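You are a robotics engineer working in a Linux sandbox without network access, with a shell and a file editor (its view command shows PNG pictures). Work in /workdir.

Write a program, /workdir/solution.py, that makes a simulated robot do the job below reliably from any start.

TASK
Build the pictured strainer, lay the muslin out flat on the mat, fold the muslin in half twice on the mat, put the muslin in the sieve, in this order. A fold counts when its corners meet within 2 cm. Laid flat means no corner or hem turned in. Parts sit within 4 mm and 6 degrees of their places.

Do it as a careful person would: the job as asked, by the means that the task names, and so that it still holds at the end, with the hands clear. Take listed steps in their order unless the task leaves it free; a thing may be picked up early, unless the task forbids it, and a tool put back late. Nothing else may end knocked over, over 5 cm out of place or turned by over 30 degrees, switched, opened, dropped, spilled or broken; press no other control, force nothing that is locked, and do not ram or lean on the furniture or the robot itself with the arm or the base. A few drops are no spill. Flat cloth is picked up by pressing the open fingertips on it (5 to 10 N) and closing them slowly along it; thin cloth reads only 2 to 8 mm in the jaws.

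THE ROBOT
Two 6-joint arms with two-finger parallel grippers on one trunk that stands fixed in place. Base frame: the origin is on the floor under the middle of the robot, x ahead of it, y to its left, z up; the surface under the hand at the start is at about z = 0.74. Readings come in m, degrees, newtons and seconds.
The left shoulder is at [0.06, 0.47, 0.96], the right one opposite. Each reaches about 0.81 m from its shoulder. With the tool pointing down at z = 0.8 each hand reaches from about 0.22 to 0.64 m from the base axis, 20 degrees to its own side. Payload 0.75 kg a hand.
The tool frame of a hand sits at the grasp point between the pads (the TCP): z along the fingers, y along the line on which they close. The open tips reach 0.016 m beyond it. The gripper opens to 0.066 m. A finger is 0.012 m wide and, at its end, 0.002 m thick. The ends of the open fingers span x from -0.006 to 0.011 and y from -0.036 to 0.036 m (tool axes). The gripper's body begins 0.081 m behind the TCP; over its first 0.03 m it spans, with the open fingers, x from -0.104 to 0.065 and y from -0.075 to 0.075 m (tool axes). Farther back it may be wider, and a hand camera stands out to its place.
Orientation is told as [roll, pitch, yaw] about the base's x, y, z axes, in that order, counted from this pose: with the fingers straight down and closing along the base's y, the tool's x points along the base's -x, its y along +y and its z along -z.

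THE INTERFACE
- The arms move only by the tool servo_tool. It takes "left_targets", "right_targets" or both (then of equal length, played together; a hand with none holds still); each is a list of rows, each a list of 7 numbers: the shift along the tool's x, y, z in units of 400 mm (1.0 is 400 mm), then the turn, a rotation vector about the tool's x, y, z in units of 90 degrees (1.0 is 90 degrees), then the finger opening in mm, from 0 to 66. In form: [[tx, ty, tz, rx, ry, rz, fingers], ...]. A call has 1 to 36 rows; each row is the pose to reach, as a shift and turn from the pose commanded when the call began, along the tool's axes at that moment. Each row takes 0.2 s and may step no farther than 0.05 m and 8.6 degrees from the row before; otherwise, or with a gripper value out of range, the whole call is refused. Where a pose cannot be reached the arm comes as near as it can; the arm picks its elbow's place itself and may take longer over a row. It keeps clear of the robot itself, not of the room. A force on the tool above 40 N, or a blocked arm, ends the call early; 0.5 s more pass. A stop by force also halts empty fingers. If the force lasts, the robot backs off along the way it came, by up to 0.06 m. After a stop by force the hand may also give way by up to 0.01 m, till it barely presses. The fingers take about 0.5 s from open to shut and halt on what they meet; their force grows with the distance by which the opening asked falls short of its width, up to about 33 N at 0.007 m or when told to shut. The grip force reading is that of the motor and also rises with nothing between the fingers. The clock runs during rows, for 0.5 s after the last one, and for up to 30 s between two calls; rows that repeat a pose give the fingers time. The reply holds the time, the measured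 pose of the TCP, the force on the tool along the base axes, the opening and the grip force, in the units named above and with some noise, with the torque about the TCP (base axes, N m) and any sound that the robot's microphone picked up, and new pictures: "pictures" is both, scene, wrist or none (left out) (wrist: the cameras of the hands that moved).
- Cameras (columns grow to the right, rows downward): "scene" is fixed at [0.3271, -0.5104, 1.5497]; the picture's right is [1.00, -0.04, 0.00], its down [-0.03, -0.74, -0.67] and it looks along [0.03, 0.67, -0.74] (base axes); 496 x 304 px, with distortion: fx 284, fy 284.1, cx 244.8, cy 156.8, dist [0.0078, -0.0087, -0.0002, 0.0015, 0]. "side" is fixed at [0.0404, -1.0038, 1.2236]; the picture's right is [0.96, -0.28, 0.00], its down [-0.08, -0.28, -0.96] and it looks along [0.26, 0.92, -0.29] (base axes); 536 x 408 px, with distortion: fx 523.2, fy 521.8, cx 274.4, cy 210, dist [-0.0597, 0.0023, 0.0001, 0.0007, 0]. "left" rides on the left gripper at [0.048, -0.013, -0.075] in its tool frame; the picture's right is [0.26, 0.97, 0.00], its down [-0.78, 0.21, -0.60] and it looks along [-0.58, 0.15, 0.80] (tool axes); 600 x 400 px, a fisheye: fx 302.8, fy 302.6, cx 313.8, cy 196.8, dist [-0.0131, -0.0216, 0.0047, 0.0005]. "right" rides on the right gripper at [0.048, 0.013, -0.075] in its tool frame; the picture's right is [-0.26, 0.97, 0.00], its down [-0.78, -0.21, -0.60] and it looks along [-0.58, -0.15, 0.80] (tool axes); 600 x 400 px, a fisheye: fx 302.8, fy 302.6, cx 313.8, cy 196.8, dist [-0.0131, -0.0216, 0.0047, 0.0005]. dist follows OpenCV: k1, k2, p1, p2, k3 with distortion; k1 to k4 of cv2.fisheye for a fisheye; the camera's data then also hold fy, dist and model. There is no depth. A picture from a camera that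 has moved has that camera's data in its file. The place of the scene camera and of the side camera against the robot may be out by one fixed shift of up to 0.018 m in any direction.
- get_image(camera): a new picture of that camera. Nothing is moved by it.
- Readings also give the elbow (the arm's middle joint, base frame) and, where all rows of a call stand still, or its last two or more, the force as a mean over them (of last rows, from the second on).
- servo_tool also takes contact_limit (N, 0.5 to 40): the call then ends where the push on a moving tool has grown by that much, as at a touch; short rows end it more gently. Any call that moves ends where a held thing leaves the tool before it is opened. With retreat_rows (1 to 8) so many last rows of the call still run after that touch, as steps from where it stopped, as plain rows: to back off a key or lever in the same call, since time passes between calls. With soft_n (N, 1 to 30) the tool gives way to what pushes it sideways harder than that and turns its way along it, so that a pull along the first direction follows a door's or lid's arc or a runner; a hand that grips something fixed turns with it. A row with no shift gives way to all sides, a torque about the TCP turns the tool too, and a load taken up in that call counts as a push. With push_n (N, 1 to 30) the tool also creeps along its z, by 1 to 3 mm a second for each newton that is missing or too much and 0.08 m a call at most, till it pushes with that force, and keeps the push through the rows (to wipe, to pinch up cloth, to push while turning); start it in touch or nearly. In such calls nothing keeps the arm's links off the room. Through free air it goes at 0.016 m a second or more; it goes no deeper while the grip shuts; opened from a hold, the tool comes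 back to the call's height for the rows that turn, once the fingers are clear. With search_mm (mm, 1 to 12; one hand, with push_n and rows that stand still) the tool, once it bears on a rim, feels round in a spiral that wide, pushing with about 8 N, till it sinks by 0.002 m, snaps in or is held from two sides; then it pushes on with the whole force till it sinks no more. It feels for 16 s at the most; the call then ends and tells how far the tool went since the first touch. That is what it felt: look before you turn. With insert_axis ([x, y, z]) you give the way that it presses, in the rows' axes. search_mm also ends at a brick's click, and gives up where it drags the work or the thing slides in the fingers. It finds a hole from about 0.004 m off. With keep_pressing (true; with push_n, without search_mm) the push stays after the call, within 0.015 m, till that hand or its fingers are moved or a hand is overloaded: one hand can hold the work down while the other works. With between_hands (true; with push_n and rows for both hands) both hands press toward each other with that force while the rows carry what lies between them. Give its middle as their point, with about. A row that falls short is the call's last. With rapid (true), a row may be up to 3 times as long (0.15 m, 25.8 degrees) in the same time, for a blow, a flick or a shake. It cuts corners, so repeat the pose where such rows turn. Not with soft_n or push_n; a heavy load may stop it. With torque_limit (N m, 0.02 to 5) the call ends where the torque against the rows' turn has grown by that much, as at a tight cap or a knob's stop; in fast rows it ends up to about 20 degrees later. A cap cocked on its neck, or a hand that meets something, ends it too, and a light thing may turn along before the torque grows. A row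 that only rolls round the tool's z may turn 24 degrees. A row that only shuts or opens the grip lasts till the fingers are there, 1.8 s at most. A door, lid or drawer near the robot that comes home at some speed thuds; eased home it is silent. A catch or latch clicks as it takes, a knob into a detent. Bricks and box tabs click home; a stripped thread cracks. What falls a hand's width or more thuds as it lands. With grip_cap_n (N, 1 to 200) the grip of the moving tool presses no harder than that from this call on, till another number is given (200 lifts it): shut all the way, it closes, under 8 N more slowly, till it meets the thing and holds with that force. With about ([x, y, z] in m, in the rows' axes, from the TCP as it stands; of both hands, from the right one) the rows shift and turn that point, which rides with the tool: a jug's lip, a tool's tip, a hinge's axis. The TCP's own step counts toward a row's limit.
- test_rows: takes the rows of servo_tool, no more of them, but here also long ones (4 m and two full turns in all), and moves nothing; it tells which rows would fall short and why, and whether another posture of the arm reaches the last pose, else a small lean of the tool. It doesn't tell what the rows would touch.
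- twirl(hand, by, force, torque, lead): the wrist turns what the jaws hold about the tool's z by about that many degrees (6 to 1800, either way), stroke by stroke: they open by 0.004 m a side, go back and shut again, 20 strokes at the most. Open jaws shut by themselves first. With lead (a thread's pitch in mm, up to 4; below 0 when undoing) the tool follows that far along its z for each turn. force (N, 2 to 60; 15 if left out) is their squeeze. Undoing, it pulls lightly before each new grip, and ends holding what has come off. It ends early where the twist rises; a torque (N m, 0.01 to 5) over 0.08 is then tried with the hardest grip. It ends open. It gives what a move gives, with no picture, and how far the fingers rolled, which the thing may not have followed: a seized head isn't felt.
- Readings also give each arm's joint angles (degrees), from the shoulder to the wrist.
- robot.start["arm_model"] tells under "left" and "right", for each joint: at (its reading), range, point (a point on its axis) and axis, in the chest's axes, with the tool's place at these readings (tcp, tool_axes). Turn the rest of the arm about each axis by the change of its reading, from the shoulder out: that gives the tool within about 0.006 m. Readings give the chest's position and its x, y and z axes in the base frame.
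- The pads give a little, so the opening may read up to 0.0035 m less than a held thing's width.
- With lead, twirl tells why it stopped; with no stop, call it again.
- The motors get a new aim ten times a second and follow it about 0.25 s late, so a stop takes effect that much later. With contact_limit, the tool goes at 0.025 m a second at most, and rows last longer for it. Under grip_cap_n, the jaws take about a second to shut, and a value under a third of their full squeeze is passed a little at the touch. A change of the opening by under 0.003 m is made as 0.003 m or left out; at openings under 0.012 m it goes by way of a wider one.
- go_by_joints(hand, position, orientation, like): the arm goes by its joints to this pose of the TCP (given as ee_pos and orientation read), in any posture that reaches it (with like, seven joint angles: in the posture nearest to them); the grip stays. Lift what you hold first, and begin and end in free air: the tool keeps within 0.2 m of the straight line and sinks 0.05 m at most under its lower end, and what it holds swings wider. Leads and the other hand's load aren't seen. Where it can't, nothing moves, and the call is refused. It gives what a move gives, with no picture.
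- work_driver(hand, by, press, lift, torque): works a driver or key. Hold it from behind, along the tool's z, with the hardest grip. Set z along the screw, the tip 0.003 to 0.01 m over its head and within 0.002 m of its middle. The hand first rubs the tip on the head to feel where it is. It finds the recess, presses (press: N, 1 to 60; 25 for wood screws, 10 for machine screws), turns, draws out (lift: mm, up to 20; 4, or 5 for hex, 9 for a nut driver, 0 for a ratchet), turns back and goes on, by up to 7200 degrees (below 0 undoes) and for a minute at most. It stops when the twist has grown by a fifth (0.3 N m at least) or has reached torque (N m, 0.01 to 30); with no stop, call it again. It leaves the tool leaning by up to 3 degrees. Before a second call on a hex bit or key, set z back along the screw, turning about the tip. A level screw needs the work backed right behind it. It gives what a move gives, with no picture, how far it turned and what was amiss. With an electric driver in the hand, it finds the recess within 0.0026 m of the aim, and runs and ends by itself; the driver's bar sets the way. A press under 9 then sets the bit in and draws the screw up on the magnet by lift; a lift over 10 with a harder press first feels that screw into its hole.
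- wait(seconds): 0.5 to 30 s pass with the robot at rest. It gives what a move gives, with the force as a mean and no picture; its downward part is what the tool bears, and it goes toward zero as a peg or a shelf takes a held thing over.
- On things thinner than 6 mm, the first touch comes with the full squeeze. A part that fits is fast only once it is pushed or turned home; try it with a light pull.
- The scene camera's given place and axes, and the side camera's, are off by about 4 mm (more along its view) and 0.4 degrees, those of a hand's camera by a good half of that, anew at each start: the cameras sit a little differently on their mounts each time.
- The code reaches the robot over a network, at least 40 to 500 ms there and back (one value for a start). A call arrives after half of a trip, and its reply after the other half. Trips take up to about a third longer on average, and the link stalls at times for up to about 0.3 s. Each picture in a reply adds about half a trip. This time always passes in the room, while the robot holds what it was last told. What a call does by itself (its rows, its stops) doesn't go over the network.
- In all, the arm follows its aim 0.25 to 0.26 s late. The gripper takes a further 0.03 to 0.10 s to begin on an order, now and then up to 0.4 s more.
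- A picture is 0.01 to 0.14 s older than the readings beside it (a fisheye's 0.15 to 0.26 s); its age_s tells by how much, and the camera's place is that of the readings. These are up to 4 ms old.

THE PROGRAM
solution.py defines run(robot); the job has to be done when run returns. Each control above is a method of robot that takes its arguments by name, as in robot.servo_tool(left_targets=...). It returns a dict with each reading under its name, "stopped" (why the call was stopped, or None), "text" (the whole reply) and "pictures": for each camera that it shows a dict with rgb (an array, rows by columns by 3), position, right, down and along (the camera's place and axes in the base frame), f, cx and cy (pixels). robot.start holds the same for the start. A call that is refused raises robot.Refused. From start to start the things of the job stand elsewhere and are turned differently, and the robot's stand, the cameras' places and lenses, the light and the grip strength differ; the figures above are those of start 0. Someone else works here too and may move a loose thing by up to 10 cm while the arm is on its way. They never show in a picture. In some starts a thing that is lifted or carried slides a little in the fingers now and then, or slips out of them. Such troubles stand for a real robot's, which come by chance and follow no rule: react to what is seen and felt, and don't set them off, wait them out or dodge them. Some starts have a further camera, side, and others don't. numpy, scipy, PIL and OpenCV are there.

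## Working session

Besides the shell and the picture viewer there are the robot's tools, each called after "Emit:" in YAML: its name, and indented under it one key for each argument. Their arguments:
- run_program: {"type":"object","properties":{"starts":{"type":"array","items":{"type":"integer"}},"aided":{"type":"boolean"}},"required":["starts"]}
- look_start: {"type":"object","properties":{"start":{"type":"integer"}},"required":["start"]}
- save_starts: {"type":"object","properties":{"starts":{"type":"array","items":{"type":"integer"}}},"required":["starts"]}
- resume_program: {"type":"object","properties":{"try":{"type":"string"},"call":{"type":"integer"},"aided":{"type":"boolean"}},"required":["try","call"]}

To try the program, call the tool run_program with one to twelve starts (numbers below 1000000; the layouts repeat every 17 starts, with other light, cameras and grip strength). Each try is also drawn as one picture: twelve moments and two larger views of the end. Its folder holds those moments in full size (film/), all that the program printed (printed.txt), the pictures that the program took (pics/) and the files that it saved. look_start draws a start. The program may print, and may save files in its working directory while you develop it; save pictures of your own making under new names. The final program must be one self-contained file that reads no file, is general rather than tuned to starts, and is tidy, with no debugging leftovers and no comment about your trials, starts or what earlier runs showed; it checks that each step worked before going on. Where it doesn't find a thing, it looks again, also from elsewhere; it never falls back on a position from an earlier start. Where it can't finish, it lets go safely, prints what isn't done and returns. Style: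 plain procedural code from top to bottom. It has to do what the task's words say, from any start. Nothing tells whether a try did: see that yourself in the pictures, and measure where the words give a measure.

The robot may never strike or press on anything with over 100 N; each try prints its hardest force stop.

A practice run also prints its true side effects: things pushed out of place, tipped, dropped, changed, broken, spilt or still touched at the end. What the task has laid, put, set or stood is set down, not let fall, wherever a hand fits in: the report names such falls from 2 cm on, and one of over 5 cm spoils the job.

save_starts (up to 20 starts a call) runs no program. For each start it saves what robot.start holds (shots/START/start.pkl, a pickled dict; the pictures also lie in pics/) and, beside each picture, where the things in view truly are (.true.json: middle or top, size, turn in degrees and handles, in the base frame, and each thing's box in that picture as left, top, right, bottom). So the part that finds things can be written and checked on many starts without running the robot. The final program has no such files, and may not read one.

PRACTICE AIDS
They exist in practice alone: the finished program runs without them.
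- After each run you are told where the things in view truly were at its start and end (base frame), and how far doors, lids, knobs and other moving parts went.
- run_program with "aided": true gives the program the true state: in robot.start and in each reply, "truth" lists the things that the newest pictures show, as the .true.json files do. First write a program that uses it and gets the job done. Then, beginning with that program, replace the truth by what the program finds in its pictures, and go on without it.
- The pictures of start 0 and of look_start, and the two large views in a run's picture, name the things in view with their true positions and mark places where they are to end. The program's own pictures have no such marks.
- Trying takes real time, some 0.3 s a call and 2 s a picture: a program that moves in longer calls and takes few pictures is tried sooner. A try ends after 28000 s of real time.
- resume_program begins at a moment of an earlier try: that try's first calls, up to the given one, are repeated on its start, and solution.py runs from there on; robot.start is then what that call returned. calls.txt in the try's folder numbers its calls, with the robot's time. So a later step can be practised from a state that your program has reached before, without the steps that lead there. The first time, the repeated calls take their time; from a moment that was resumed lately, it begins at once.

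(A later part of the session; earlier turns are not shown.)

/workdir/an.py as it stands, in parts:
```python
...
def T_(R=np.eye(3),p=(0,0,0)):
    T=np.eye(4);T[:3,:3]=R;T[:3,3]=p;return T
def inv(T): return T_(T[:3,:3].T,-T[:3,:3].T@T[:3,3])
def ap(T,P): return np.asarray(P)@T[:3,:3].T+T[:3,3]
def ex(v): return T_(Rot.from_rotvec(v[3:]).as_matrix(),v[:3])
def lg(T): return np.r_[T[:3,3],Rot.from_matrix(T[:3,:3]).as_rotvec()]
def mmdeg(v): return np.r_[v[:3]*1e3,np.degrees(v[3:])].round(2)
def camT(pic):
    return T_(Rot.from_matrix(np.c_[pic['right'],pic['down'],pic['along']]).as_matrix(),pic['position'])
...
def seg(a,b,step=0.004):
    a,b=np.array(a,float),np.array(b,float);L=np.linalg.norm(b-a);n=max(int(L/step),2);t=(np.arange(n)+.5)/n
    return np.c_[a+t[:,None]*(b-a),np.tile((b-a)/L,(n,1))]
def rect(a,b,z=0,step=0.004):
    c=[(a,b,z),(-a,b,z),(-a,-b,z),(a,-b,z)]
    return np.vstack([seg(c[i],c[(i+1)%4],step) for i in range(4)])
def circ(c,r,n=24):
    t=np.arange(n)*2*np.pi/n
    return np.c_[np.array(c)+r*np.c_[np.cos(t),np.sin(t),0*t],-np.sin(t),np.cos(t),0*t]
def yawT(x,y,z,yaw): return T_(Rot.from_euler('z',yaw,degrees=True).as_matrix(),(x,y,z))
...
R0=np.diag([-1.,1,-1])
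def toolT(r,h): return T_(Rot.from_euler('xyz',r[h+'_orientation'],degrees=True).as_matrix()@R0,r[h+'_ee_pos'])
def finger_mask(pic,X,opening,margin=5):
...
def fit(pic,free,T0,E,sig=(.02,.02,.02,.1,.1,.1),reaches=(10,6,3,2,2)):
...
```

View /workdir/v/b.png

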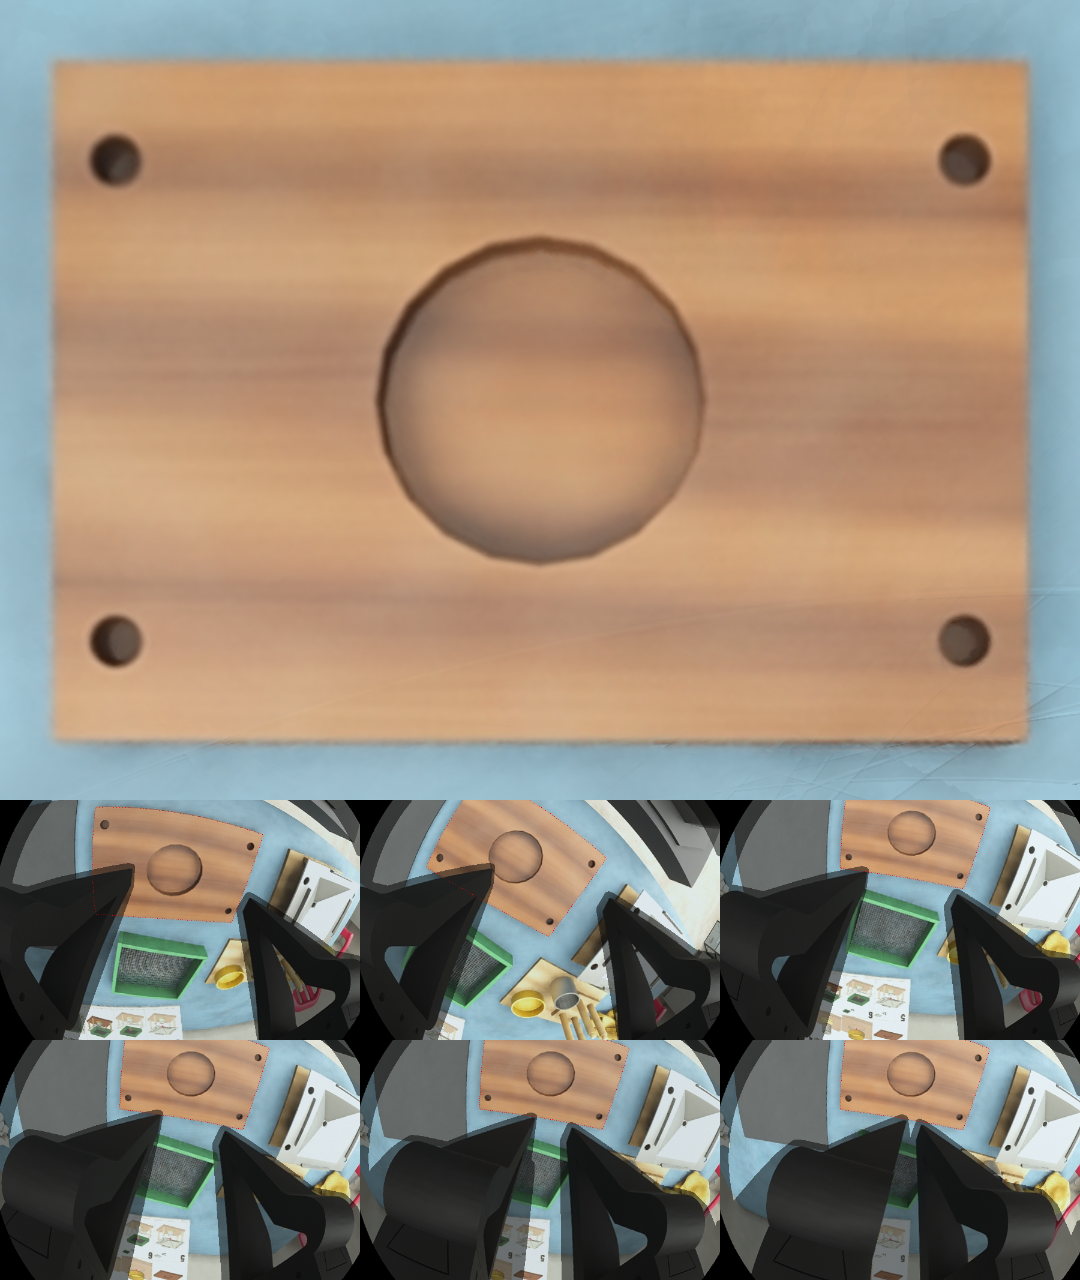

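```bash
cd /workdir; cat >> an.py <<'E'
class Arm:
    def __init__(s,start,h):
        m=start['arm_model'][h];J=[0,1,3,4,5,6]
        s.at=np.radians(m['at'])[J];s.pt=np.array(m['point'])[J]+start['chest position'];s.ax=np.array(m['axis'])[J]
        s.ax/=np.linalg.norm(s.ax,axis=1,keepdims=True)
        s.T=T_(Rot.from_matrix(np.array(m['tool_axes']).T).as_matrix(),np.array(m['tcp'])+start['chest position']);s.J=J
    def fk(s,q,full=False):
        T=np.eye(4);pts=[];axs=[]
        for a,p,d in zip(s.ax,s.pt,q-s.at):
            pts.append(ap(T,p));axs.append(T[:3,:3]@a)
            R=Rot.from_rotvec(a*d).as_matrix();T=T@T_(R,p-R@p)
        T=T@s.T
        return (T,np.array(pts),np.array(axs)) if full else T
    def jac(s,q):
        T,p,a=s.fk(q,True);return np.c_[np.cross(a,T[:3,3]-p),a].T
    def ik(s,T,q):
        q=q.copy()
        for _ in range(20):
            F=s.fk(q);e=np.r_[T[:3,3]-F[:3,3],Rot.from_matrix(T[:3,:3]@F[:3,:3].T).as_rotvec()]
            if abs(e).max()<1e-6:break
            q+=np.linalg.solve(s.jac(q),e)
        return q
    def torque(s,q):
        T,p,a=s.fk(q,True)
        ms=[(1,(p[1]+p[2])/2,0.8),(2,(p[2]+p[3])/2,.35),(3,(p[3]+p[4])/2,.4),(4,(p[4]+p[5])/2,.15),(5,ap(T,[0,0,-.08]),.65)]
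        return np.array([sum(a[j]@np.cross(c-p[j],[0,0,-9.81*m]) for k,c,m in ms if k>=j) for j in range(6)])
def slab(a,b,th,cam,step=.004):
    out=[]
    for ax,sg in ((0,1),(0,-1),(1,1),(1,-1)):
        d=(a,b)[ax];o=(b,a)[ax];z=-th if sg*cam[ax]>d else 0
        p,q=np.zeros(3),np.zeros(3);p[ax]=q[ax]=sg*d;p[1-ax]=-o;q[1-ax]=o;p[2]=q[2]=z;out.append(seg(p,q,step))
    return np.vstack(out)
BASE=np.vstack([rect(.122,.085)]+[circ((x,y,0),.0065,12) for x in(-.106,.106) for y in (-.06,.06)])
E
cat > cal1.py <<'E'
from an import *
import sys
for run in sys.argv[1:]:
  s,L=pickle.load(open(run+'/log.pkl','rb'))
  tr={t['name']:t for r in L for t in r.get('truth',[]) if 'centre' in t}
  b,m=tr['strainer base'],tr['mat']
  Tb=yawT(*b['centre'][:2],.756,b['yaw']);Tm=yawT(*m['centre'][:2],.744,m['yaw'])
  for h in ('left','right'):
    A=Arm(s,h);D=[];qp=None
    for k,r in enumerate(L):
        if r['cmd'][0]!=h: continue
        pic=r['pictures'][h];Tt=toolT(r,h);X=inv(Tt)@camT(pic);free=finger_mask(pic,X,r[h+'_opening'])
        qr=np.radians(r[h+'_joint angles'])[A.J];q=A.ik(Tt,qr);qc=A.ik(T_(r['cmd'][2],r['cmd'][1]),qr)
        mv=q-qp if qp is not None else q*0;qp=q
        if k<2 or 27<=k<33: continue
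        onbase=h=='left' and (k<18 or k==26)
        To=Tb if onbase else Tm
        E=BASE if onbase else slab(.15,.15,.004,ap(inv(Tm),pic['position']),.008)
        T,f=fit(pic,free,inv(camT(pic))@To,E,reaches=(16,10,6,3,2,2))
        D.append(dict(k=k,q=q,qc=qc,mv=mv,T=T,H=f['H'],on=onbase,Tt=Tt,X=X,tq=A.torque(q),inl=f['inl']/f['n'],qr=qr))
    pickle.dump((A,D,Tb,Tm),open(run+f'/cal_{h}.pkl','wb'))
    print(run,h,[round(d['inl'],2) for d in D])
    if run==sys.argv[1]:
      for d in D[:14]: print(d['k'],np.degrees(d['q']-d['qc']).round(2),np.degrees(d['mv']).round(0),d['tq'].round(1),np.degrees(d['q']-d['qr']).round(1))
E
python3 cal1.py runs/003_start1 runs/003_start4
```

```text
runs/003_start1 left [np.float64(1.0), np.float64(0.99), np.float64(0.99), np.float64(0.99), np.float64(1.0), np.float64(0.99), np.float64(1.0), np.float64(1.0), np.float64(1.0), np.float64(1.0), np.float64(1.0), np.float64(1.0), np.float64(1.0), np.float64(1.0), np.float64(0.99), np.float64(1.0), np.float64(1.0), np.float64(1.0), np.float64(1.0), np.float64(1.0), np.float64(1.0), np.float64(1.0), np.float64(1.0), np.float64(1.0), np.float64(1.0)]
2 [ 0.32  0.72 -0.41 -0.32  0.22  0.14] [ -6. -14.  14.  10.  -7.  34.] [ 0.   2.5  3.7 -0.1  0.1 -0. ] [ 0.   0.   0.  -0.  -0.   0.1]
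3 [-0.16 -0.5   0.12 -0.03 -0.56 -0.11] [-20.   1.   1.   4.   6. -68.] [ 0.   2.4  3.5 -0.2 -0.  -0. ] [ 0.   0.1 -0.1  0.  -0.1  0. ]
4 [ 0.   -0.72  0.   -0.27 -0.09  0.08] [ 41.  11.   4. -31. -15.  45.] [ 0.   3.2  3.1  0.2 -0.1  0. ] [-0.1  0.1 -0.1 -0.  -0.  -0.1]
5 [-0.26  1.24  0.49 -0.31 -0.55 -0.2 ] [ 9. -7. -2.  8.  8. 63.] [ 0.   2.7  3.3  0.1 -0.   0. ] [-0.1 -0.  -0.  -0.  -0.  -0.1]
6 [-0.07 -0.51  0.7  -0.02 -0.4   0.44] [ -10.   21.  -31.   -1.   27. -124.] [ 0.   4.8  3.3  0.2 -0.3 -0. ] [-0.1  0.   0.   0.1 -0.  -0.1]
7 [-0.11  0.98 -0.45  0.05  0.24 -0.34] [ -3.  -7.  29.  -1. -31.  28.] [ 0.   3.6  2.9  0.1 -0.1 -0. ] [-0.1  0.1 -0.   0.1 -0.1  0. ]
8 [ 0.01 -0.5   0.31 -0.19 -0.15  0.08] [-14.  10. -10.  14.  10.  31.] [ 0.   4.5  2.8 -0.  -0.3 -0. ] [-0.1  0.  -0.1  0.   0.   0. ]
9 [ 0.1  -0.96  0.58 -0.22 -0.1  -0.11] [ -0.   3. -20.   6.  18.  22.] [ 0.   5.2  3.2 -0.1 -0.3 -0. ] [-0.   0.1 -0.2 -0.   0.1 -0.1]
10 [ 0.7   0.53 -0.2  -0.16  0.03  0.77] [-14. -27.  20.   5.  -5. -20.] [ 0.   2.8  3.5 -0.2 -0.1 -0. ] [ 0.   0.1 -0.  -0.  -0.  -0. ]
11 [-0.02 -0.82  0.94  0.22 -0.36 -0.05] [ 12.  33. -16.  -4.  -3.  13.] [ 0.   5.6  2.9 -0.1 -0.3 -0. ] [-0.   0.1 -0.1 -0.  -0.  -0. ]
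12 [ 0.08  1.38 -0.79 -0.16  0.56  0.68] [ 26. -22.  15. -24.   1. -60.] [ 0.   3.7  3.2  0.2 -0.2 -0. ] [-0.   0.1 -0.1 -0.  -0.   0. ]
13 [ 0.18  0.62 -0.2  -0.14  0.11 -0.45] [-13. -12.   7.  12.  -6.  62.] [ 0.   2.7  3.5  0.  -0.1  0. ] [-0.1  0.  -0.1  0.1 -0.  -0.1]
14 [ 0.29 -0.43 -0.35 -0.18 -0.03  0.25] [-18.  11.  11.  14. -29. -47.] [ 0.   3.3  3.  -0.1  0.  -0. ] [-0.   0.1 -0.1  0.   0.   0. ]
15 [ 0.61  0.96  0.55 -0.18 -0.51  0.73] [ 34.  -9.  -6. -18.  23.  69.] [ 0.   2.8  3.4  0.1 -0.1  0. ] [-0.1  0.   0.  -0.1 -0.1 -0.1]
runs/003_start1 right [np.float64(1.0), np.float64(0.88), np.float64(1.0), np.float64(0.79), np.float64(1.0), np.float64(0.89), np.float64(1.0), np.float64(1.0), np.float64(0.91), np.float64(0.91)]
33 [-0.22 -0.68  0.29  0.25  0.36  0.05] [ 23.  27. -18.   5. -27. -40.] [ 0.   6.8  3.7 -0.1  0.3  0. ] [-0.   0.1 -0.  -0.   0.   0.1]
34 [ 0.11 -1.08  0.99  0.19 -0.37 -0.2 ] [ -9.  10. -29.   8.  29.  12.] [ 0.   7.7  3.8 -0.2  0.1 -0. ] [-0.1  0.  -0.2 -0.   0.2  0. ]
35 [-0.09  0.88 -0.18  0.27  0.39 -0.24] [ 14.  -2.  22. -25. -21.  -1.] [0.  7.3 3.5 0.1 0.1 0. ] [-0.  -0.  -0.   0.   0.   0.1]
36 [ 0.07 -0.56  0.36  0.3  -0.17 -0.21] [-21.  -0.   1.  36.   1. -61.] [ 0.   7.2  3.5 -0.3  0.1  0. ] [-0.   0.1 -0.2  0.   0.1 -0. ]
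37 [-0.25 -1.04  0.8   0.42 -0.29 -0.5 ] [ 22.  -4. -12. -29.  14. 112.] [ 0.   7.2  3.8  0.1  0.1 -0. ] [-0.1  0.1 -0.1  0.1  0.1 -0. ]
38 [-0.05 -0.55  0.06  0.36  0.21 -0.21] [ -9.  13. -12.   2.   2. -87.] [0.  8.1 3.7 0.  0.1 0. ] [-0.   0.  -0.1 -0.   0.1 -0. ]
39 [-0.28  1.35  0.    0.08 -0.11 -0.31] [ 5. -1.  2.  2.  0. 40.] [0.  8.  3.7 0.  0.1 0. ] [ 0.   0.1 -0.  -0.  -0.  -0. ]
40 [-0.09  0.69 -0.5   0.32  0.25 -0.48] [  9. -22.  33. -15. -24.  43.] [0.  6.2 3.7 0.2 0.2 0. ] [-0.1 -0.  -0.1  0.1 -0.1 -0.1]
41 [-0.03 -0.88  0.64  0.37 -0.12 -0.21] [-15.  26. -38.  25.  24. -13.] [ 0.   8.3  3.7 -0.1  0.1 -0. ] [-0.   0.  -0.  -0.  -0.  -0.1]
42 [ 0.08  0.91 -0.47  0.25  0.51  0.42] [  9. -23.  31. -12. -18. -20.] [0.  6.5 3.7 0.  0.2 0. ] [ 0.  0. -0.  0. -0. -0.]
runs/003_start4 left [np.float64(1.0), np.float64(0.78), np.float64(1.0), np.float64(0.99), np.float64(0.77), np.float64(1.0), np.float64(1.0), np.float64(0.66), np.float64(1.0), np.float64(0.88), np.float64(1.0), np.float64(1.0), np.float64(1.0), np.float64(1.0), np.float64(1.0), np.float64(0.78), np.float64(1.0), np.float64(1.0), np.float64(1.0), np.float64(1.0), np.float64(1.0), np.float64(1.0), np.float64(1.0), np.float64(1.0), np.float64(1.0)]
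runs/003_start4 right [np.float64(1.0), np.float64(0.9), np.float64(1.0), np.float64(0.8), np.float64(1.0), np.float64(1.0), np.float64(1.0), np.float64(1.0), np.float64(1.0), np.float64(1.0)]
```

```bash
cd /workdir; sed -i 's/reaches=(16,10,6,3,2,2))/reaches=(20,16,10,10,6,6,3,2,2))/; s/print(run,h,.*/pass/; s/if run==sys.argv\[1\]/if 0/' cal1.py; python3 cal1.py runs/003_start1 runs/003_start4
cat > cal2.py <<'E'
from an import *
import sys
for run,h in (('runs/003_start1','left'),('runs/003_start4','left'),('runs/003_start1','right'),('runs/003_start4','right')):
    A,D,Tb,Tm=pickle.load(open(run+f'/cal_{h}.pkl','rb'));D=[d for d in D if d['inl']>.87]
    for use in ('off','off+grav','off+grav+lash'):
        def res(x,raw=False):
            out=[]
            for d in D:
                q=d['q']+x[:6]+x[6:12]*d['tq']*('grav' in use)+x[24:30]*np.sign(d['mv'])*('lash' in use)
                Tc=A.fk(q)@d['X']@ex(x[12:18])
                To=Tb@ex(np.r_[x[18:20],0,0,0,x[20]]) if d['on'] else Tm@ex(np.r_[x[21:23],0,0,0,x[23]])
                if raw: out.append(mmdeg(lg(inv(A.fk(q))@To@inv(d['T'])@inv(d['X']@ex(x[12:18])))));continue
                e=lg(inv(d['T'])@inv(Tc)@To)
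                C=np.linalg.inv(d['H'])*.3**2+np.diag([.0005]*3+[.002]*3)**2
                out.append(np.linalg.cholesky(np.linalg.inv(C)).T@e)
            if raw: return np.array(out)
            return np.concatenate(out+[x/np.r_[[.03]*6,.003,.003,.003,.03,.03,.03,[.002]*3,[.004]*3,[.0004,.0004,.005]*2,[.01]*6]])
        x=least_squares(res,np.zeros(30),x_scale=1e-3).x
        r=res(x,True)
        print(run,h,use,len(D),'rms',r.std(0).round(2))
        print('   off',np.degrees(x[:6]).round(2),'grav',np.degrees(x[6:12]).round(2),'he',mmdeg(x[12:18]),'lash',np.degrees(x[24:]).round(2))
    if run.endswith('1') and h=='left':
        for d,e in zip(D,r): print(d['k'],e,d['tq'].round(2)[1:5],np.degrees(d['mv']).round(0))
E
python3 cal2.py
```

```text
runs/003_start1 left off 23 rms [0.53 0.8  0.5  0.14 0.11 0.09]
   off [ 0.35 -0.46  0.67  0.08 -1.41 -0.67] grav [ 0.  0.  0. -0. -0. -0.] he [-1.03 -2.01  2.38  0.    0.19  0.17] lash [0. 0. 0. 0. 0. 0.]
runs/003_start1 left off+grav 23 rms [0.54 0.76 0.5  0.16 0.1  0.09]
   off [ 0.37 -0.64  0.83  0.07 -1.35 -0.64] grav [-0.    0.01 -0.04  0.51 -0.16 -0.  ] he [-0.98 -2.2   2.72 -0.01  0.19  0.17] lash [0. 0. 0. 0. 0. 0.]
runs/003_start1 left off+grav+lash 23 rms [0.52 0.76 0.49 0.16 0.1  0.08]
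   off [ 0.36 -0.6   0.77  0.07 -1.31 -0.63] grav [ 0.    0.01 -0.03  0.45 -0.08  0.  ] he [-0.99 -2.33  2.74 -0.01  0.18  0.16] lash [ 0.    0.01 -0.02 -0.02 -0.01 -0.04]
2 [-0.19  0.55 -0.68  0.03  0.11 -0.02] [ 2.48  3.67 -0.14  0.08] [ -6. -14.  14.  10.  -7.  34.]
4 [-0.22 -0.03 -0.36 -0.05 -0.07 -0.  ] [ 3.17  3.09  0.18 -0.06] [ 41.  11.   4. -31. -15.  45.]
5 [ 0.23 -0.78 -0.85 -0.18  0.05  0.  ] [ 2.72  3.34  0.12 -0.04] [ 9. -7. -2.  8.  8. 63.]
6 [ 0.15  1.02  0.18  0.21 -0.04  0.04] [ 4.78  3.32  0.15 -0.27] [ -10.   21.  -31.   -1.   27. -124.]
7 [ 0.6  -0.53  0.8  -0.16 -0.15  0.04] [ 3.63  2.92  0.13 -0.14] [ -3.  -7.  29.  -1. -31.  28.]
8 [-0.5   0.39  0.77 -0.02  0.02  0.15] [ 4.48  2.78 -0.03 -0.28] [-14.  10. -10.  14.  10.  31.]
9 [-0.    0.89  0.44  0.18  0.04 -0.01] [ 5.24  3.24 -0.12 -0.29] [ -0.   3. -20.   6.  18.  22.]
11 [-0.3   0.45  0.75  0.11  0.04 -0.03] [ 5.56  2.94 -0.11 -0.33] [ 12.  33. -16.  -4.  -3.  13.]
12 [ 0.27 -1.16  0.1  -0.15 -0.02 -0.09] [ 3.67  3.23  0.2  -0.24] [ 26. -22.  15. -24.   1. -60.]
13 [ 0.79 -0.12 -0.42 -0.11 -0.04 -0.09] [ 2.71  3.5   0.04 -0.06] [-13. -12.   7.  12.  -6.  62.]
14 [-0.3   0.02  0.3  -0.24 -0.03 -0.13] [ 3.33  3.03 -0.1   0.03] [-18.  11.  11.  14. -29. -47.]
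15 [-0.04 -1.08 -0.76 -0.21  0.08 -0.  ] [ 2.79  3.37  0.09 -0.07] [ 34.  -9.  -6. -18.  23.  69.]
16 [ 0.69  0.16 -0.05  0.14 -0.11  0.04] [ 3.81  3.15  0.09 -0.13] [-12.  12.  -6.   0.  -2. -32.]
17 [ 0.14  0.16  0.58  0.09 -0.28  0.2 ] [ 4.59  3.17 -0.06 -0.24] [-19.   8. -13.  12.  13.   2.]
18 [ 0.54  2.42  0.42  0.43 -0.08  0.17] [ 7.69  3.64 -0.15 -0.04] [ 23.  30. -51.   5.   7. -44.]
19 [-0.65 -0.44  0.15  0.02  0.08 -0.1 ] [5.71 3.31 0.05 0.29] [ 17. -20.  54. -17. -57.  42.]
20 [-0.92 -0.23 -0.38  0.06  0.04 -0.02] [ 7.21  3.43  0.27 -0.04] [ 12.  16. -30. -14.  35.  34.]
21 [ 1.   -0.17  0.27  0.06 -0.15  0.03] [ 7.56  3.65 -0.07  0.07] [ -27.    2.  -10.   26.    2. -122.]
22 [-0.43 -0.86 -0.56 -0.1   0.07 -0.07] [4.29 3.58 0.06 0.3 ] [ 16. -35.  49. -12. -30. 104.]
23 [ 0.2   0.32 -0.25  0.13  0.02  0.06] [7.11 3.55 0.08 0.  ] [ -1.  30. -42.   1.  32. -14.]
24 [-0.39  0.15 -0.15 -0.01  0.08 -0.  ] [ 5.58  3.57 -0.16  0.12] [-16. -17.  23.  19. -14. -52.]
25 [-1.06  0.71  0.38  0.03  0.16 -0.08] [ 8.11  3.58  0.11 -0.04] [ 17.  31. -41. -21.  22.  57.]
26 [-0.37 -0.22  0.09 -0.14  0.09 -0.01] [ 3.74  3.58  0.   -0.  ] [-33. -49.  51.   8.  -4. -22.]
runs/003_start4 left off 18 rms [0.53 0.45 0.33 0.1  0.12 0.12]
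   off [-0.62  0.17 -0.26  0.89  1.29 -1.59] grav [-0.  0.  0. -0.  0. -0.] he [ 0.22 -1.07 -3.4   0.12  0.12  0.12] lash [0. 0. 0. 0. 0. 0.]
runs/003_start4 left off+grav 18 rms [0.49 0.41 0.33 0.1  0.11 0.11]
   off [-0.63  0.21 -0.01  0.88  1.24 -1.62] grav [ 0.   -0.   -0.08 -0.45  0.39  0.  ] he [ 0.14 -0.92 -3.5   0.16  0.14  0.14] lash [0. 0. 0. 0. 0. 0.]
runs/003_start4 left off+grav+lash 18 rms [0.47 0.41 0.28 0.09 0.1  0.1 ]
   off [-0.62  0.19  0.09  0.88  1.24 -1.62] grav [ 0.    0.   -0.11 -0.53  0.54  0.  ] he [ 0.21 -0.93 -3.51  0.18  0.14  0.14] lash [-0.01 -0.02 -0.   -0.01  0.05 -0.05]
runs/003_start1 right off 8 rms [16.03 18.79 12.73  3.61  3.27  1.77]
   off [ 0.06 -6.12  6.52  0.17 -3.58 -1.78] grav [ 0. -0.  0. -0.  0. -0.] he [  3.65 -13.72  29.74  -0.15  -0.57  -0.46] lash [0. 0. 0. 0. 0. 0.]
runs/003_start1 right off+grav 8 rms [16.56 19.39 12.57  3.66  3.08  1.53]
   off [-0.08 -8.48  5.13  0.13 -2.42 -2.28] grav [0.   0.22 0.12 6.41 4.53 0.02] he [  3.91 -21.13  37.25  -0.24  -0.5   -0.43] lash [0. 0. 0. 0. 0. 0.]
runs/003_start1 right off+grav+lash 8 rms [17.02 18.98 12.02  3.67  3.2   1.56]
   off [-0.35 -7.66  5.01  0.71 -2.7  -2.35] grav [0.   0.07 0.37 3.48 3.42 0.02] he [  6.53 -18.94  38.12  -0.44  -0.8   -0.7 ] lash [ 0.03  0.4   0.3  -0.28  0.13  0.09]
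runs/003_start4 right off 10 rms [7.88 9.79 4.16 2.   1.34 0.54]
   off [-1.09 -0.38  0.07  2.51  1.22 -2.5 ] grav [-0.  0. -0. -0. -0. -0.] he [ 1.42 -2.99 -0.99 -0.28  0.04 -0.05] lash [0. 0. 0. 0. 0. 0.]
runs/003_start4 right off+grav 10 rms [7.82 9.98 4.21 1.93 1.33 0.53]
   off [-1.13 -0.66  0.15  2.6   1.59 -2.48] grav [ 0.    0.02 -0.07  1.51  0.41 -0.  ] he [ 1.65 -4.68  0.52 -0.4   0.03 -0.06] lash [0. 0. 0. 0. 0. 0.]
runs/003_start4 right off+grav+lash 10 rms [7.7  9.91 4.15 1.91 1.32 0.44]
   off [-1.07 -0.77 -0.57  2.51  1.78 -2.48] grav [ 0.    0.04  0.09  1.77 -0.19  0.  ] he [ 1.43 -4.71  0.27 -0.44  0.11  0.  ] lash [-0.06 -0.04 -0.03 -0.03 -0.1  -0.22]
```

```bash
cd /workdir; cat > t1.py <<'E'
def run(robot):
    s=robot.start;log=[];h='left';A=Arm(s,h)
    cmd=T_(R0,s[h+'_ee_pos']);q=A.ik(cmd,A.at)
    def go(qs,tag,**k):
        nonlocal cmd,q
        rows=[]
        for qq in qs:
            v=lg(inv(cmd)@A.fk(qq));rows.append(list(v[:3]/.4)+list(np.degrees(v[3:])/90)+[66])
        r=robot.servo_tool(left_targets=rows,pictures='none',**k)
        q=qs[-1];cmd=A.fk(q);r['qc']=q;r['tag']=tag;r.pop('truth',None);log.append(r)
    def to(T,tag,n=10):
        q1=A.ik(T,q);go([q+(q1-q)*k/n for k in range(1,n+1)],tag)
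    for p in ([0.36,0.3,0.87],[0.55,0.62,0.9]):
        to(T_(R0,p),'to',16)
        r=robot.wait(seconds=2);r['qc']=q;r['tag']='wait';log.append(r)
        for sg,n in ((1,12),(-1,14)):
            for k in range(n): go([q+sg*np.radians(.25)],'step')
        r=robot.wait(seconds=3);r['qc']=q;r['tag']='wait';log.append(r)
        for sg in (1,-1,1,-1):
            go([q+sg*np.radians(4)*k/8 for k in range(1,9)],'slow')
        for sg in (1,-1):
            go([q+sg*np.radians(2)*k for k in range(1,3)],'fast')
            r=robot.wait(seconds=1);r['qc']=q;r['tag']='wait';log.append(r)
    pickle.dump((s,log),open('log.pkl','wb'))
E
cat an.py t1.py > solution.py
```

```text
(no output)
```

Emit:
run_program:
  starts: [1,4]

```text
start 1: the program ran to its end; ended at 100 s after 74 calls; force stops 0; side effects: none; picture: runs/004_start1/film.png
truly, at the start (base frame, m): strainer base middle [0.338, 0.353, 0.748], turned -87.0 degrees; drip dish middle [0.583, 0.548, 0.76], turned -91.0 degrees; catch can middle [0.502, 0.585, 0.774], turned -91.0 degrees; strainer post middle [0.521, 0.7, 0.81], turned -91.0 degrees; strainer post middle [0.52, 0.655, 0.81], turned -91.0 degrees; strainer post middle [0.581, 0.699, 0.81], turned -91.0 degrees; strainer post middle [0.58, 0.654, 0.81], turned -91.0 degrees; tin hopper middle [0.335, 0.661, 0.784], turned -85.0 degrees; sieve middle [0.57, 0.355, 0.757], turned -97.0 degrees; muslin middle [0.555, -0.253, 0.754], its own corners [[0.544, -0.183, 0.741], [0.49, -0.228, 0.741], [0.584, -0.291, 0.767], [0.629, -0.221, 0.741]], 22% lying open; mat top [0.404, 0.049, 0.744], turned -87.0 degrees; sieve top [0.57, 0.355, 0.744], turned -97.0 degrees; mat middle [0.404, 0.049, 0.742], turned -87.0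 degrees; hopper board middle [0.335, 0.661, 0.772], turned -85.0 degrees; leg board middle [0.549, 0.614, 0.75], turned -91.0 degrees
truly, at the end (base frame, m): strainer base middle [0.338, 0.353, 0.748], turned -87.0 degrees; drip dish middle [0.583, 0.548, 0.76], turned -91.0 degrees; catch can middle [0.502, 0.585, 0.774], turned -91.0 degrees; strainer post middle [0.521, 0.7, 0.81], turned -91.0 degrees; strainer post middle [0.52, 0.655, 0.81], turned -91.0 degrees; strainer post middle [0.581, 0.699, 0.81], turned -91.0 degrees; strainer post middle [0.58, 0.654, 0.81], turned -91.0 degrees; tin hopper middle [0.335, 0.661, 0.784], turned -85.0 degrees; sieve middle [0.57, 0.355, 0.757], turned -97.0 degrees; muslin middle [0.555, -0.253, 0.754], its own corners [[0.544, -0.183, 0.741], [0.49, -0.228, 0.741], [0.584, -0.291, 0.767], [0.629, -0.221, 0.741]], 22% lying open; mat top [0.404, 0.049, 0.744], turned -87.0 degrees; sieve top [0.57, 0.355, 0.744], turned -97.0 degrees; leg board middle [0.549, 0.614, 0.75], turned -91.0 degrees; mat middle [0.404, 0.049, 0.742], turned -87.0 degrees; hopper board middle [0.335, 0.661, 0.772], turned -85.0 degrees; yellow t-shirt middle [0.542, 0.881, 0.773], its own corners (two of the hem, then the upper outer ends) [[0.557, 0.925, 0.741], [0.562, 0.87, 0.741], [0.561, 0.782, 0.741], [0.491, 0.926, 0.741]], the middle of its top edge [0.54, 0.851, 0.797], 19% lying open

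start 4: the program ran to its end; ended at 90 s after 74 calls; force stops 0; side effects: none; picture: runs/004_start4/film.png
truly, at the start (base frame, m): strainer base middle [0.309, 0.37, 0.748], turned -89.0 degrees; drip dish middle [0.579, 0.554, 0.76], turned -90.0 degrees; catch can middle [0.497, 0.589, 0.774], turned -90.0 degrees; strainer post middle [0.513, 0.704, 0.81], turned -90.0 degrees; strainer post middle [0.513, 0.659, 0.81], turned -90.0 degrees; strainer post middle [0.573, 0.704, 0.81], turned -90.0 degrees; strainer post middle [0.573, 0.659, 0.81], turned -90.0 degrees; tin hopper middle [0.344, 0.689, 0.784], turned -92.0 degrees; sieve middle [0.535, 0.37, 0.757], turned -85.0 degrees; muslin middle [0.555, -0.253, 0.754], its own corners [[0.544, -0.183, 0.741], [0.49, -0.228, 0.741], [0.584, -0.291, 0.767], [0.629, -0.221, 0.741]], 22% lying open; mat top [0.417, 0.051, 0.744], turned -101.0 degrees; sieve top [0.535, 0.37, 0.744], turned -85.0 degrees; mat middle [0.417, 0.051, 0.742], turned -101.0 degrees; leg board middle [0.543, 0.619, 0.75], turned -90.0 degrees; hopper board middle [0.344, 0.689, 0.772], turned -92.0 degrees
truly, at the end (base frame, m): strainer base middle [0.309, 0.37, 0.748], turned -89.0 degrees; drip dish middle [0.579, 0.554, 0.76], turned -90.0 degrees; catch can middle [0.497, 0.589, 0.774], turned -90.0 degrees; strainer post middle [0.513, 0.704, 0.81], turned -90.0 degrees; strainer post middle [0.513, 0.659, 0.81], turned -90.0 degrees; strainer post middle [0.573, 0.704, 0.81], turned -90.0 degrees; strainer post middle [0.573, 0.659, 0.81], turned -90.0 degrees; tin hopper middle [0.344, 0.689, 0.784], turned -92.0 degrees; sieve middle [0.535, 0.37, 0.757], turned -85.0 degrees;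 muslin middle [0.555, -0.253, 0.754], its own corners [[0.544, -0.183, 0.741], [0.49, -0.228, 0.741], [0.584, -0.291, 0.767], [0.629, -0.221, 0.741]], 22% lying open; mat top [0.417, 0.051, 0.744], turned -101.0 degrees; sieve top [0.535, 0.37, 0.744], turned -85.0 degrees; leg board middle [0.543, 0.619, 0.75], turned -90.0 degrees; mat middle [0.417, 0.051, 0.742], turned -101.0 degrees; hopper board middle [0.344, 0.689, 0.772], turned -92.0 degrees; yellow t-shirt middle [0.542, 0.881, 0.773], its own corners (two of the hem, then the upper outer ends) [[0.557, 0.925, 0.741], [0.562, 0.87, 0.741], [0.561, 0.782, 0.741], [0.491, 0.926, 0.741]], the middle of its top edge [0.54, 0.851, 0.797], 19% lying open
```

```bash
cd /workdir; python3 -c "import matplotlib; print(matplotlib.__version__)"; python3 - <<'E'
from an import *
for run in ('runs/004_start1','runs/004_start4'):
    s,L=pickle.load(open(run+'/log.pkl','rb'));h='left';A=Arm(s,h);qp=None
    for k,r in enumerate(L):
        q=A.ik(toolT(r,h),r['qc']);F=r.get('left_mean force',r['left_wrist_force'])
        tau=A.jac(q).T@np.r_[F,r['left_wrist_torque']]
        if qp is not None and (run.endswith('1') and (k<37 or k>=63) or r['tag']!='step' and k>20): print(k,r['tag'][:4],np.degrees(q-r['qc']).round(2),np.degrees(q-qp).round(2),tau.round(1)[:3])
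        qp=q
E
```

```text
1 wait [-0.43 -0.68 -0.22 -0.12  0.72 -0.46] [ 0.02  0.02  0.2   0.06 -0.14 -0.12] [-0.1 -0.6 -0.5]
2 step [-0.43 -0.52 -0.48 -0.24  0.47 -0.54] [ 0.25  0.41 -0.01  0.13  0.    0.18] [ 0.2 -0.3 -0. ]
3 step [-0.33 -0.54 -0.51 -0.28  0.26 -0.16] [0.35 0.23 0.22 0.2  0.03 0.63] [-0.2 -0.7 -0.6]
4 step [-0.19 -0.6  -0.57 -0.41  0.38  0.01] [0.39 0.19 0.19 0.12 0.37 0.41] [-0.2 -0.7 -0.8]
5 step [-0.24 -0.59 -0.4  -0.18  0.27 -0.04] [0.2  0.25 0.43 0.48 0.14 0.21] [ 0.  -0.8 -0.5]
6 step [-0.09 -0.69 -0.26 -0.28  0.23  0.02] [0.41 0.16 0.38 0.15 0.21 0.3 ] [-0.3 -0.6 -0.6]
7 step [-0.05 -0.64 -0.39 -0.38  0.32 -0.06] [0.28 0.29 0.12 0.15 0.34 0.18] [-0.1 -0.7 -0.7]
8 step [-0.09 -0.8  -0.38 -0.48  0.59  0.29] [0.21 0.09 0.26 0.16 0.52 0.6 ] [-0.2 -0.3 -0.3]
9 step [-0.18 -0.81 -0.33 -0.07  0.43  0.  ] [ 0.16  0.24  0.3   0.66  0.09 -0.04] [ 0.2 -0.7 -0.5]
10 step [-0.2  -0.73 -0.5  -0.43  0.31  0.12] [ 0.23  0.33  0.08 -0.11  0.14  0.37] [-0.3 -0.6 -0.7]
11 step [-0.09 -0.64 -0.57 -0.44  0.5   0.14] [0.35 0.35 0.18 0.24 0.44 0.27] [ 0.1 -0.5 -0.3]
12 step [-0.17 -0.57 -0.53 -0.31  0.41  0.  ] [0.18 0.32 0.29 0.38 0.16 0.11] [ 0.  -0.4  0.2]
13 step [-0.2  -0.69 -0.3  -0.23  0.23 -0.07] [0.22 0.13 0.48 0.33 0.07 0.18] [-0.2 -0.4 -0.2]
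14 step [ 0.03 -0.22 -0.08 -0.09  0.71  0.19] [-0.03  0.22 -0.03 -0.11  0.22  0.01] [0.1 0.1 0.8]
15 step [ 0.16  0.02  0.15 -0.21  0.8   0.24] [-0.12 -0.01 -0.02 -0.37 -0.16 -0.2 ] [0.3 0.1 0.3]
16 step [ 0.45  0.25  0.4  -0.2   0.61  0.5 ] [ 0.04 -0.03 -0.   -0.25 -0.44  0.01] [0.2 0.5 0.7]
17 step [ 0.34  0.52  0.43 -0.28  0.86  0.79] [-0.36  0.02 -0.22 -0.32 -0.    0.04] [0.2 0.4 0.8]
18 step [ 0.16  0.74  0.63 -0.06  0.8   0.16] [-0.43 -0.03 -0.05 -0.03 -0.31 -0.88] [0.1 0.4 0.6]
19 step [ 0.16  1.01  0.53 -0.04  0.77  0.23] [-0.24  0.02 -0.35 -0.23 -0.28 -0.18] [0.1 0.9 0.8]
20 step [ 0.13  1.18  0.46 -0.    0.81  0.35] [-0.28 -0.08 -0.32 -0.21 -0.21 -0.13] [0.5 1.2 1. ]
21 step [ 0.11  1.44  0.35 -0.06  0.94  0.04] [-0.27  0.01 -0.36 -0.31 -0.12 -0.56] [-0.   0.8  0.6]
22 step [ 0.14  1.51  0.33 -0.02  0.81  0.22] [-0.22 -0.18 -0.27 -0.21 -0.39 -0.06] [0.2 1.1 1.1]
23 step [ 0.25  1.68  0.08 -0.01  0.93  0.49] [-0.14 -0.08 -0.5  -0.24 -0.12  0.02] [0.1 0.9 0.7]
24 step [ 0.18  1.57  0.18 -0.    0.85  0.09] [-0.32 -0.36 -0.15 -0.24 -0.33 -0.65] [0.2 0.9 0.5]
25 step [0.33 1.67 0.   0.09 1.05 0.35] [-0.11 -0.14 -0.43 -0.16 -0.05  0.  ] [0.4 0.9 0.6]
26 step [ 0.35  1.36  0.2  -0.2   1.    0.2 ] [-0.23 -0.56 -0.06 -0.54 -0.31 -0.4 ] [0.2 0.8 0.7]
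27 step [ 0.16  1.54  0.2  -0.05  1.03  0.17] [-0.44 -0.07 -0.24 -0.1  -0.22 -0.28] [-0.2  0.8  0.4]
28 wait [ 0.12  1.43  0.03 -0.07  0.87  0.16] [-0.03 -0.11 -0.18 -0.02 -0.16 -0.02] [0.1 0.6 0.2]
29 slow [-0.35 -0.74 -0.51 -0.46  0.22 -0.07] [3.52 1.83 3.46 3.6  3.35 3.77] [-0.3 -0.9 -1.1]
30 slow [ 0.45  1.41  0.39 -0.15  1.02  0.43] [-3.19 -1.85 -3.1  -3.68 -3.2  -3.5 ] [0.4 0.7 0.2]
31 slow [-0.16 -0.67 -0.36 -0.49  0.14 -0.07] [3.39 1.91 3.24 3.65 3.13 3.49] [-0.4 -0.5 -0.7]
32 slow [ 0.23  1.44  0.6  -0.1   0.87  0.17] [-3.62 -1.89 -3.04 -3.6  -3.27 -3.75] [0.3 0.8 0.7]
33 fast [-0.26 -0.79 -0.45 -0.37  0.15 -0.13] [3.51 1.78 2.95 3.73 3.28 3.69] [ 0.  -0.3 -0.3]
34 wait [-0.14 -0.65 -0.37 -0.34  0.29 -0.06] [0.12 0.14 0.08 0.03 0.14 0.08] [-0.1 -0.5 -0.6]
35 fast [ 0.82  1.33  1.14 -0.35  0.45  1.03] [-3.03 -2.02 -2.49 -4.01 -3.83 -2.92] [-0.1  1.1  0.8]
36 wait [ 0.5   1.27  0.91 -0.27  0.47  0.56] [-0.32 -0.06 -0.23  0.08  0.01 -0.47] [0.2 0.8 0.6]
37 to [ 0.3  -0.3   0.77 -0.05  0.04  0.41] [-46.21  25.48 -48.84   0.68  22.72 -46.14] [-0.3  0.8  1.8]
38 wait [ 0.21 -0.14  0.48 -0.05  0.17  0.32] [-0.09  0.16 -0.29 -0.    0.12 -0.09] [0.1 0.5 1.7]
63 step [ 0.2   2.35  0.3   0.34  0.85 -0.1 ] [-0.31 -0.26 -0.09 -0.18 -0.21 -0.68] [0.5 1.1 0.5]
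64 step [ 0.17  2.53 -0.05  0.37  1.08 -0.09] [-0.28 -0.08 -0.6  -0.22 -0.02 -0.24] [-0.1  0.9  0.4]
65 wait [ 0.11  2.31 -0.12  0.42  0.87 -0.17] [-0.07 -0.22 -0.07  0.06 -0.21 -0.08] [ 0.1  0.6 -0.1]
66 slow [-0.07 -0.   -0.49 -0.03  0.45 -0.11] [3.83 1.69 3.63 3.55 3.58 4.06] [ 0.1 -0.1  0.5]
67 slow [ 0.11  2.43  0.12  0.37  1.01 -0.05] [-3.82 -1.57 -3.39 -3.61 -3.44 -3.94] [0.  1.  0.8]
68 slow [-0.15 -0.49 -0.55 -0.09  0.28 -0.31] [3.74 1.09 3.33 3.54 3.27 3.74] [-0.4 -0.8 -0.7]
69 slow [ 0.24  2.68 -0.54  0.34  1.52 -0.01] [-3.61 -0.83 -3.99 -3.57 -2.76 -3.7 ] [-0.1  0.8  0.2]
70 fast [-0.14 -0.41 -0.9  -0.12  0.65 -0.27] [3.62 0.91 3.64 3.54 3.14 3.74] [ 0.2 -0.6 -0.2]
71 wait [-0.12 -0.17 -0.93 -0.04  0.97 -0.22] [ 0.02  0.24 -0.03  0.08  0.32  0.05] [-0.1 -0.   0.5]
72 fast [-0.09  2.51 -0.5   0.23  1.61 -0.32] [-3.97 -1.32 -3.58 -3.74 -3.36 -4.1 ] [0.4 1.  0.6]
73 wait [-0.14  2.46 -0.78  0.16  1.49 -0.36] [-0.05 -0.05 -0.28 -0.07 -0.12 -0.04] [0.1 0.9 0.6]
28 wait [ 0.01  1.38  0.04 -0.08  0.68  0.16] [-0.12 -0.09 -0.13  0.04 -0.13 -0.04] [0.2 0.6 0.2]
29 slow [-0.25 -0.96 -0.29 -0.47  0.23 -0.16] [3.74 1.65 3.66 3.61 3.55 3.68] [-0.1 -0.4 -0.4]
30 slow [0.11 1.29 0.32 0.16 0.84 0.01] [-3.64 -1.74 -3.38 -3.37 -3.39 -3.83] [0.4 0.8 0.6]
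31 slow [-0.25 -0.9  -0.33 -0.35  0.27  0.06] [3.64 1.81 3.35 3.49 3.43 4.05] [ 0.1 -0.7 -0.5]
32 slow [ 0.21  1.37  0.17 -0.34  0.8   0.41] [-3.54 -1.74 -3.5  -3.99 -3.47 -3.65] [0.1 0.4 0.2]
33 fast [-0.24 -0.91 -0.6  -0.67  0.36  0.17] [3.54 1.72 3.23 3.67 3.56 3.76] [ 0.1 -0.5 -0.3]
34 wait [-0.18 -0.84 -0.33 -0.53  0.32  0.23] [ 0.06  0.07  0.28  0.14 -0.05  0.05] [-0.1 -0.5 -0.4]
35 fast [ 0.61  1.69 -0.23 -0.24  1.41  0.74] [-3.21 -1.46 -3.9  -3.71 -2.91 -3.49] [-0.1  0.6  0.5]
36 wait [ 0.36  1.63 -0.39 -0.22  1.27  0.48] [-0.24 -0.06 -0.16  0.03 -0.14 -0.25] [0.  0.8 0.5]
37 to [ 0.18 -0.17  0.47 -0.12  0.08  0.4 ] [-46.26  25.24 -47.79   0.56  21.92 -46.13] [0.  0.5 1.8]
38 wait [ 0.14 -0.06  0.23 -0.09  0.12  0.26] [-0.04  0.11 -0.25  0.03  0.04 -0.15] [0.1 0.4 1.5]
65 wait [ 0.15  2.59 -0.6   0.3   1.13  0.11] [-0.09 -0.13 -0.13 -0.01 -0.06 -0.09] [ 0.1  0.6 -0.1]
66 slow [-0.03 -0.45 -0.51 -0.04  0.19 -0.01] [3.81 0.96 4.09 3.66 3.05 3.88] [-0.  -1.  -0.4]
67 slow [ 0.25  2.7  -0.34  0.31  1.08  0.3 ] [-3.72 -0.85 -3.83 -3.65 -3.11 -3.69] [0.1 1.2 0.3]
68 slow [-0.17 -0.18 -0.89 -0.07  0.39 -0.03] [3.58 1.12 3.45 3.62 3.32 3.67] [-0.1 -0.2 -0.2]
69 slow [ 0.14  2.61 -0.23  0.5   1.11  0.05] [-3.69 -1.21 -3.34 -3.43 -3.29 -3.92] [-0.3  0.9  0.2]
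70 fast [-0.08 -0.49 -0.58 -0.02  0.21 -0.06] [3.78 0.89 3.65 3.47 3.1  3.88] [-0.2 -0.5 -0.5]
71 wait [-0.02 -0.46 -0.36  0.04  0.16 -0.02] [ 0.05  0.04  0.23  0.06 -0.05  0.04] [-0.1 -0.8 -0.6]
72 fast [0.19 2.21 0.29 0.34 1.15 0.14] [-3.79 -1.33 -3.35 -3.69 -3.01 -3.85] [-0.1  0.8  0.3]
73 wait [0.15 2.12 0.04 0.27 1.05 0.11] [-0.04 -0.1  -0.25 -0.07 -0.09 -0.03] [0.1 0.9 0.5]Traceback (most recent call last):
  File "<string>", line 1, in <module>
    import matplotlib; print(matplotlib.__version__)
    ^^^^^^^^^^^^^^^^^
ModuleNotFoundError: No module named 'matplotlib'
```

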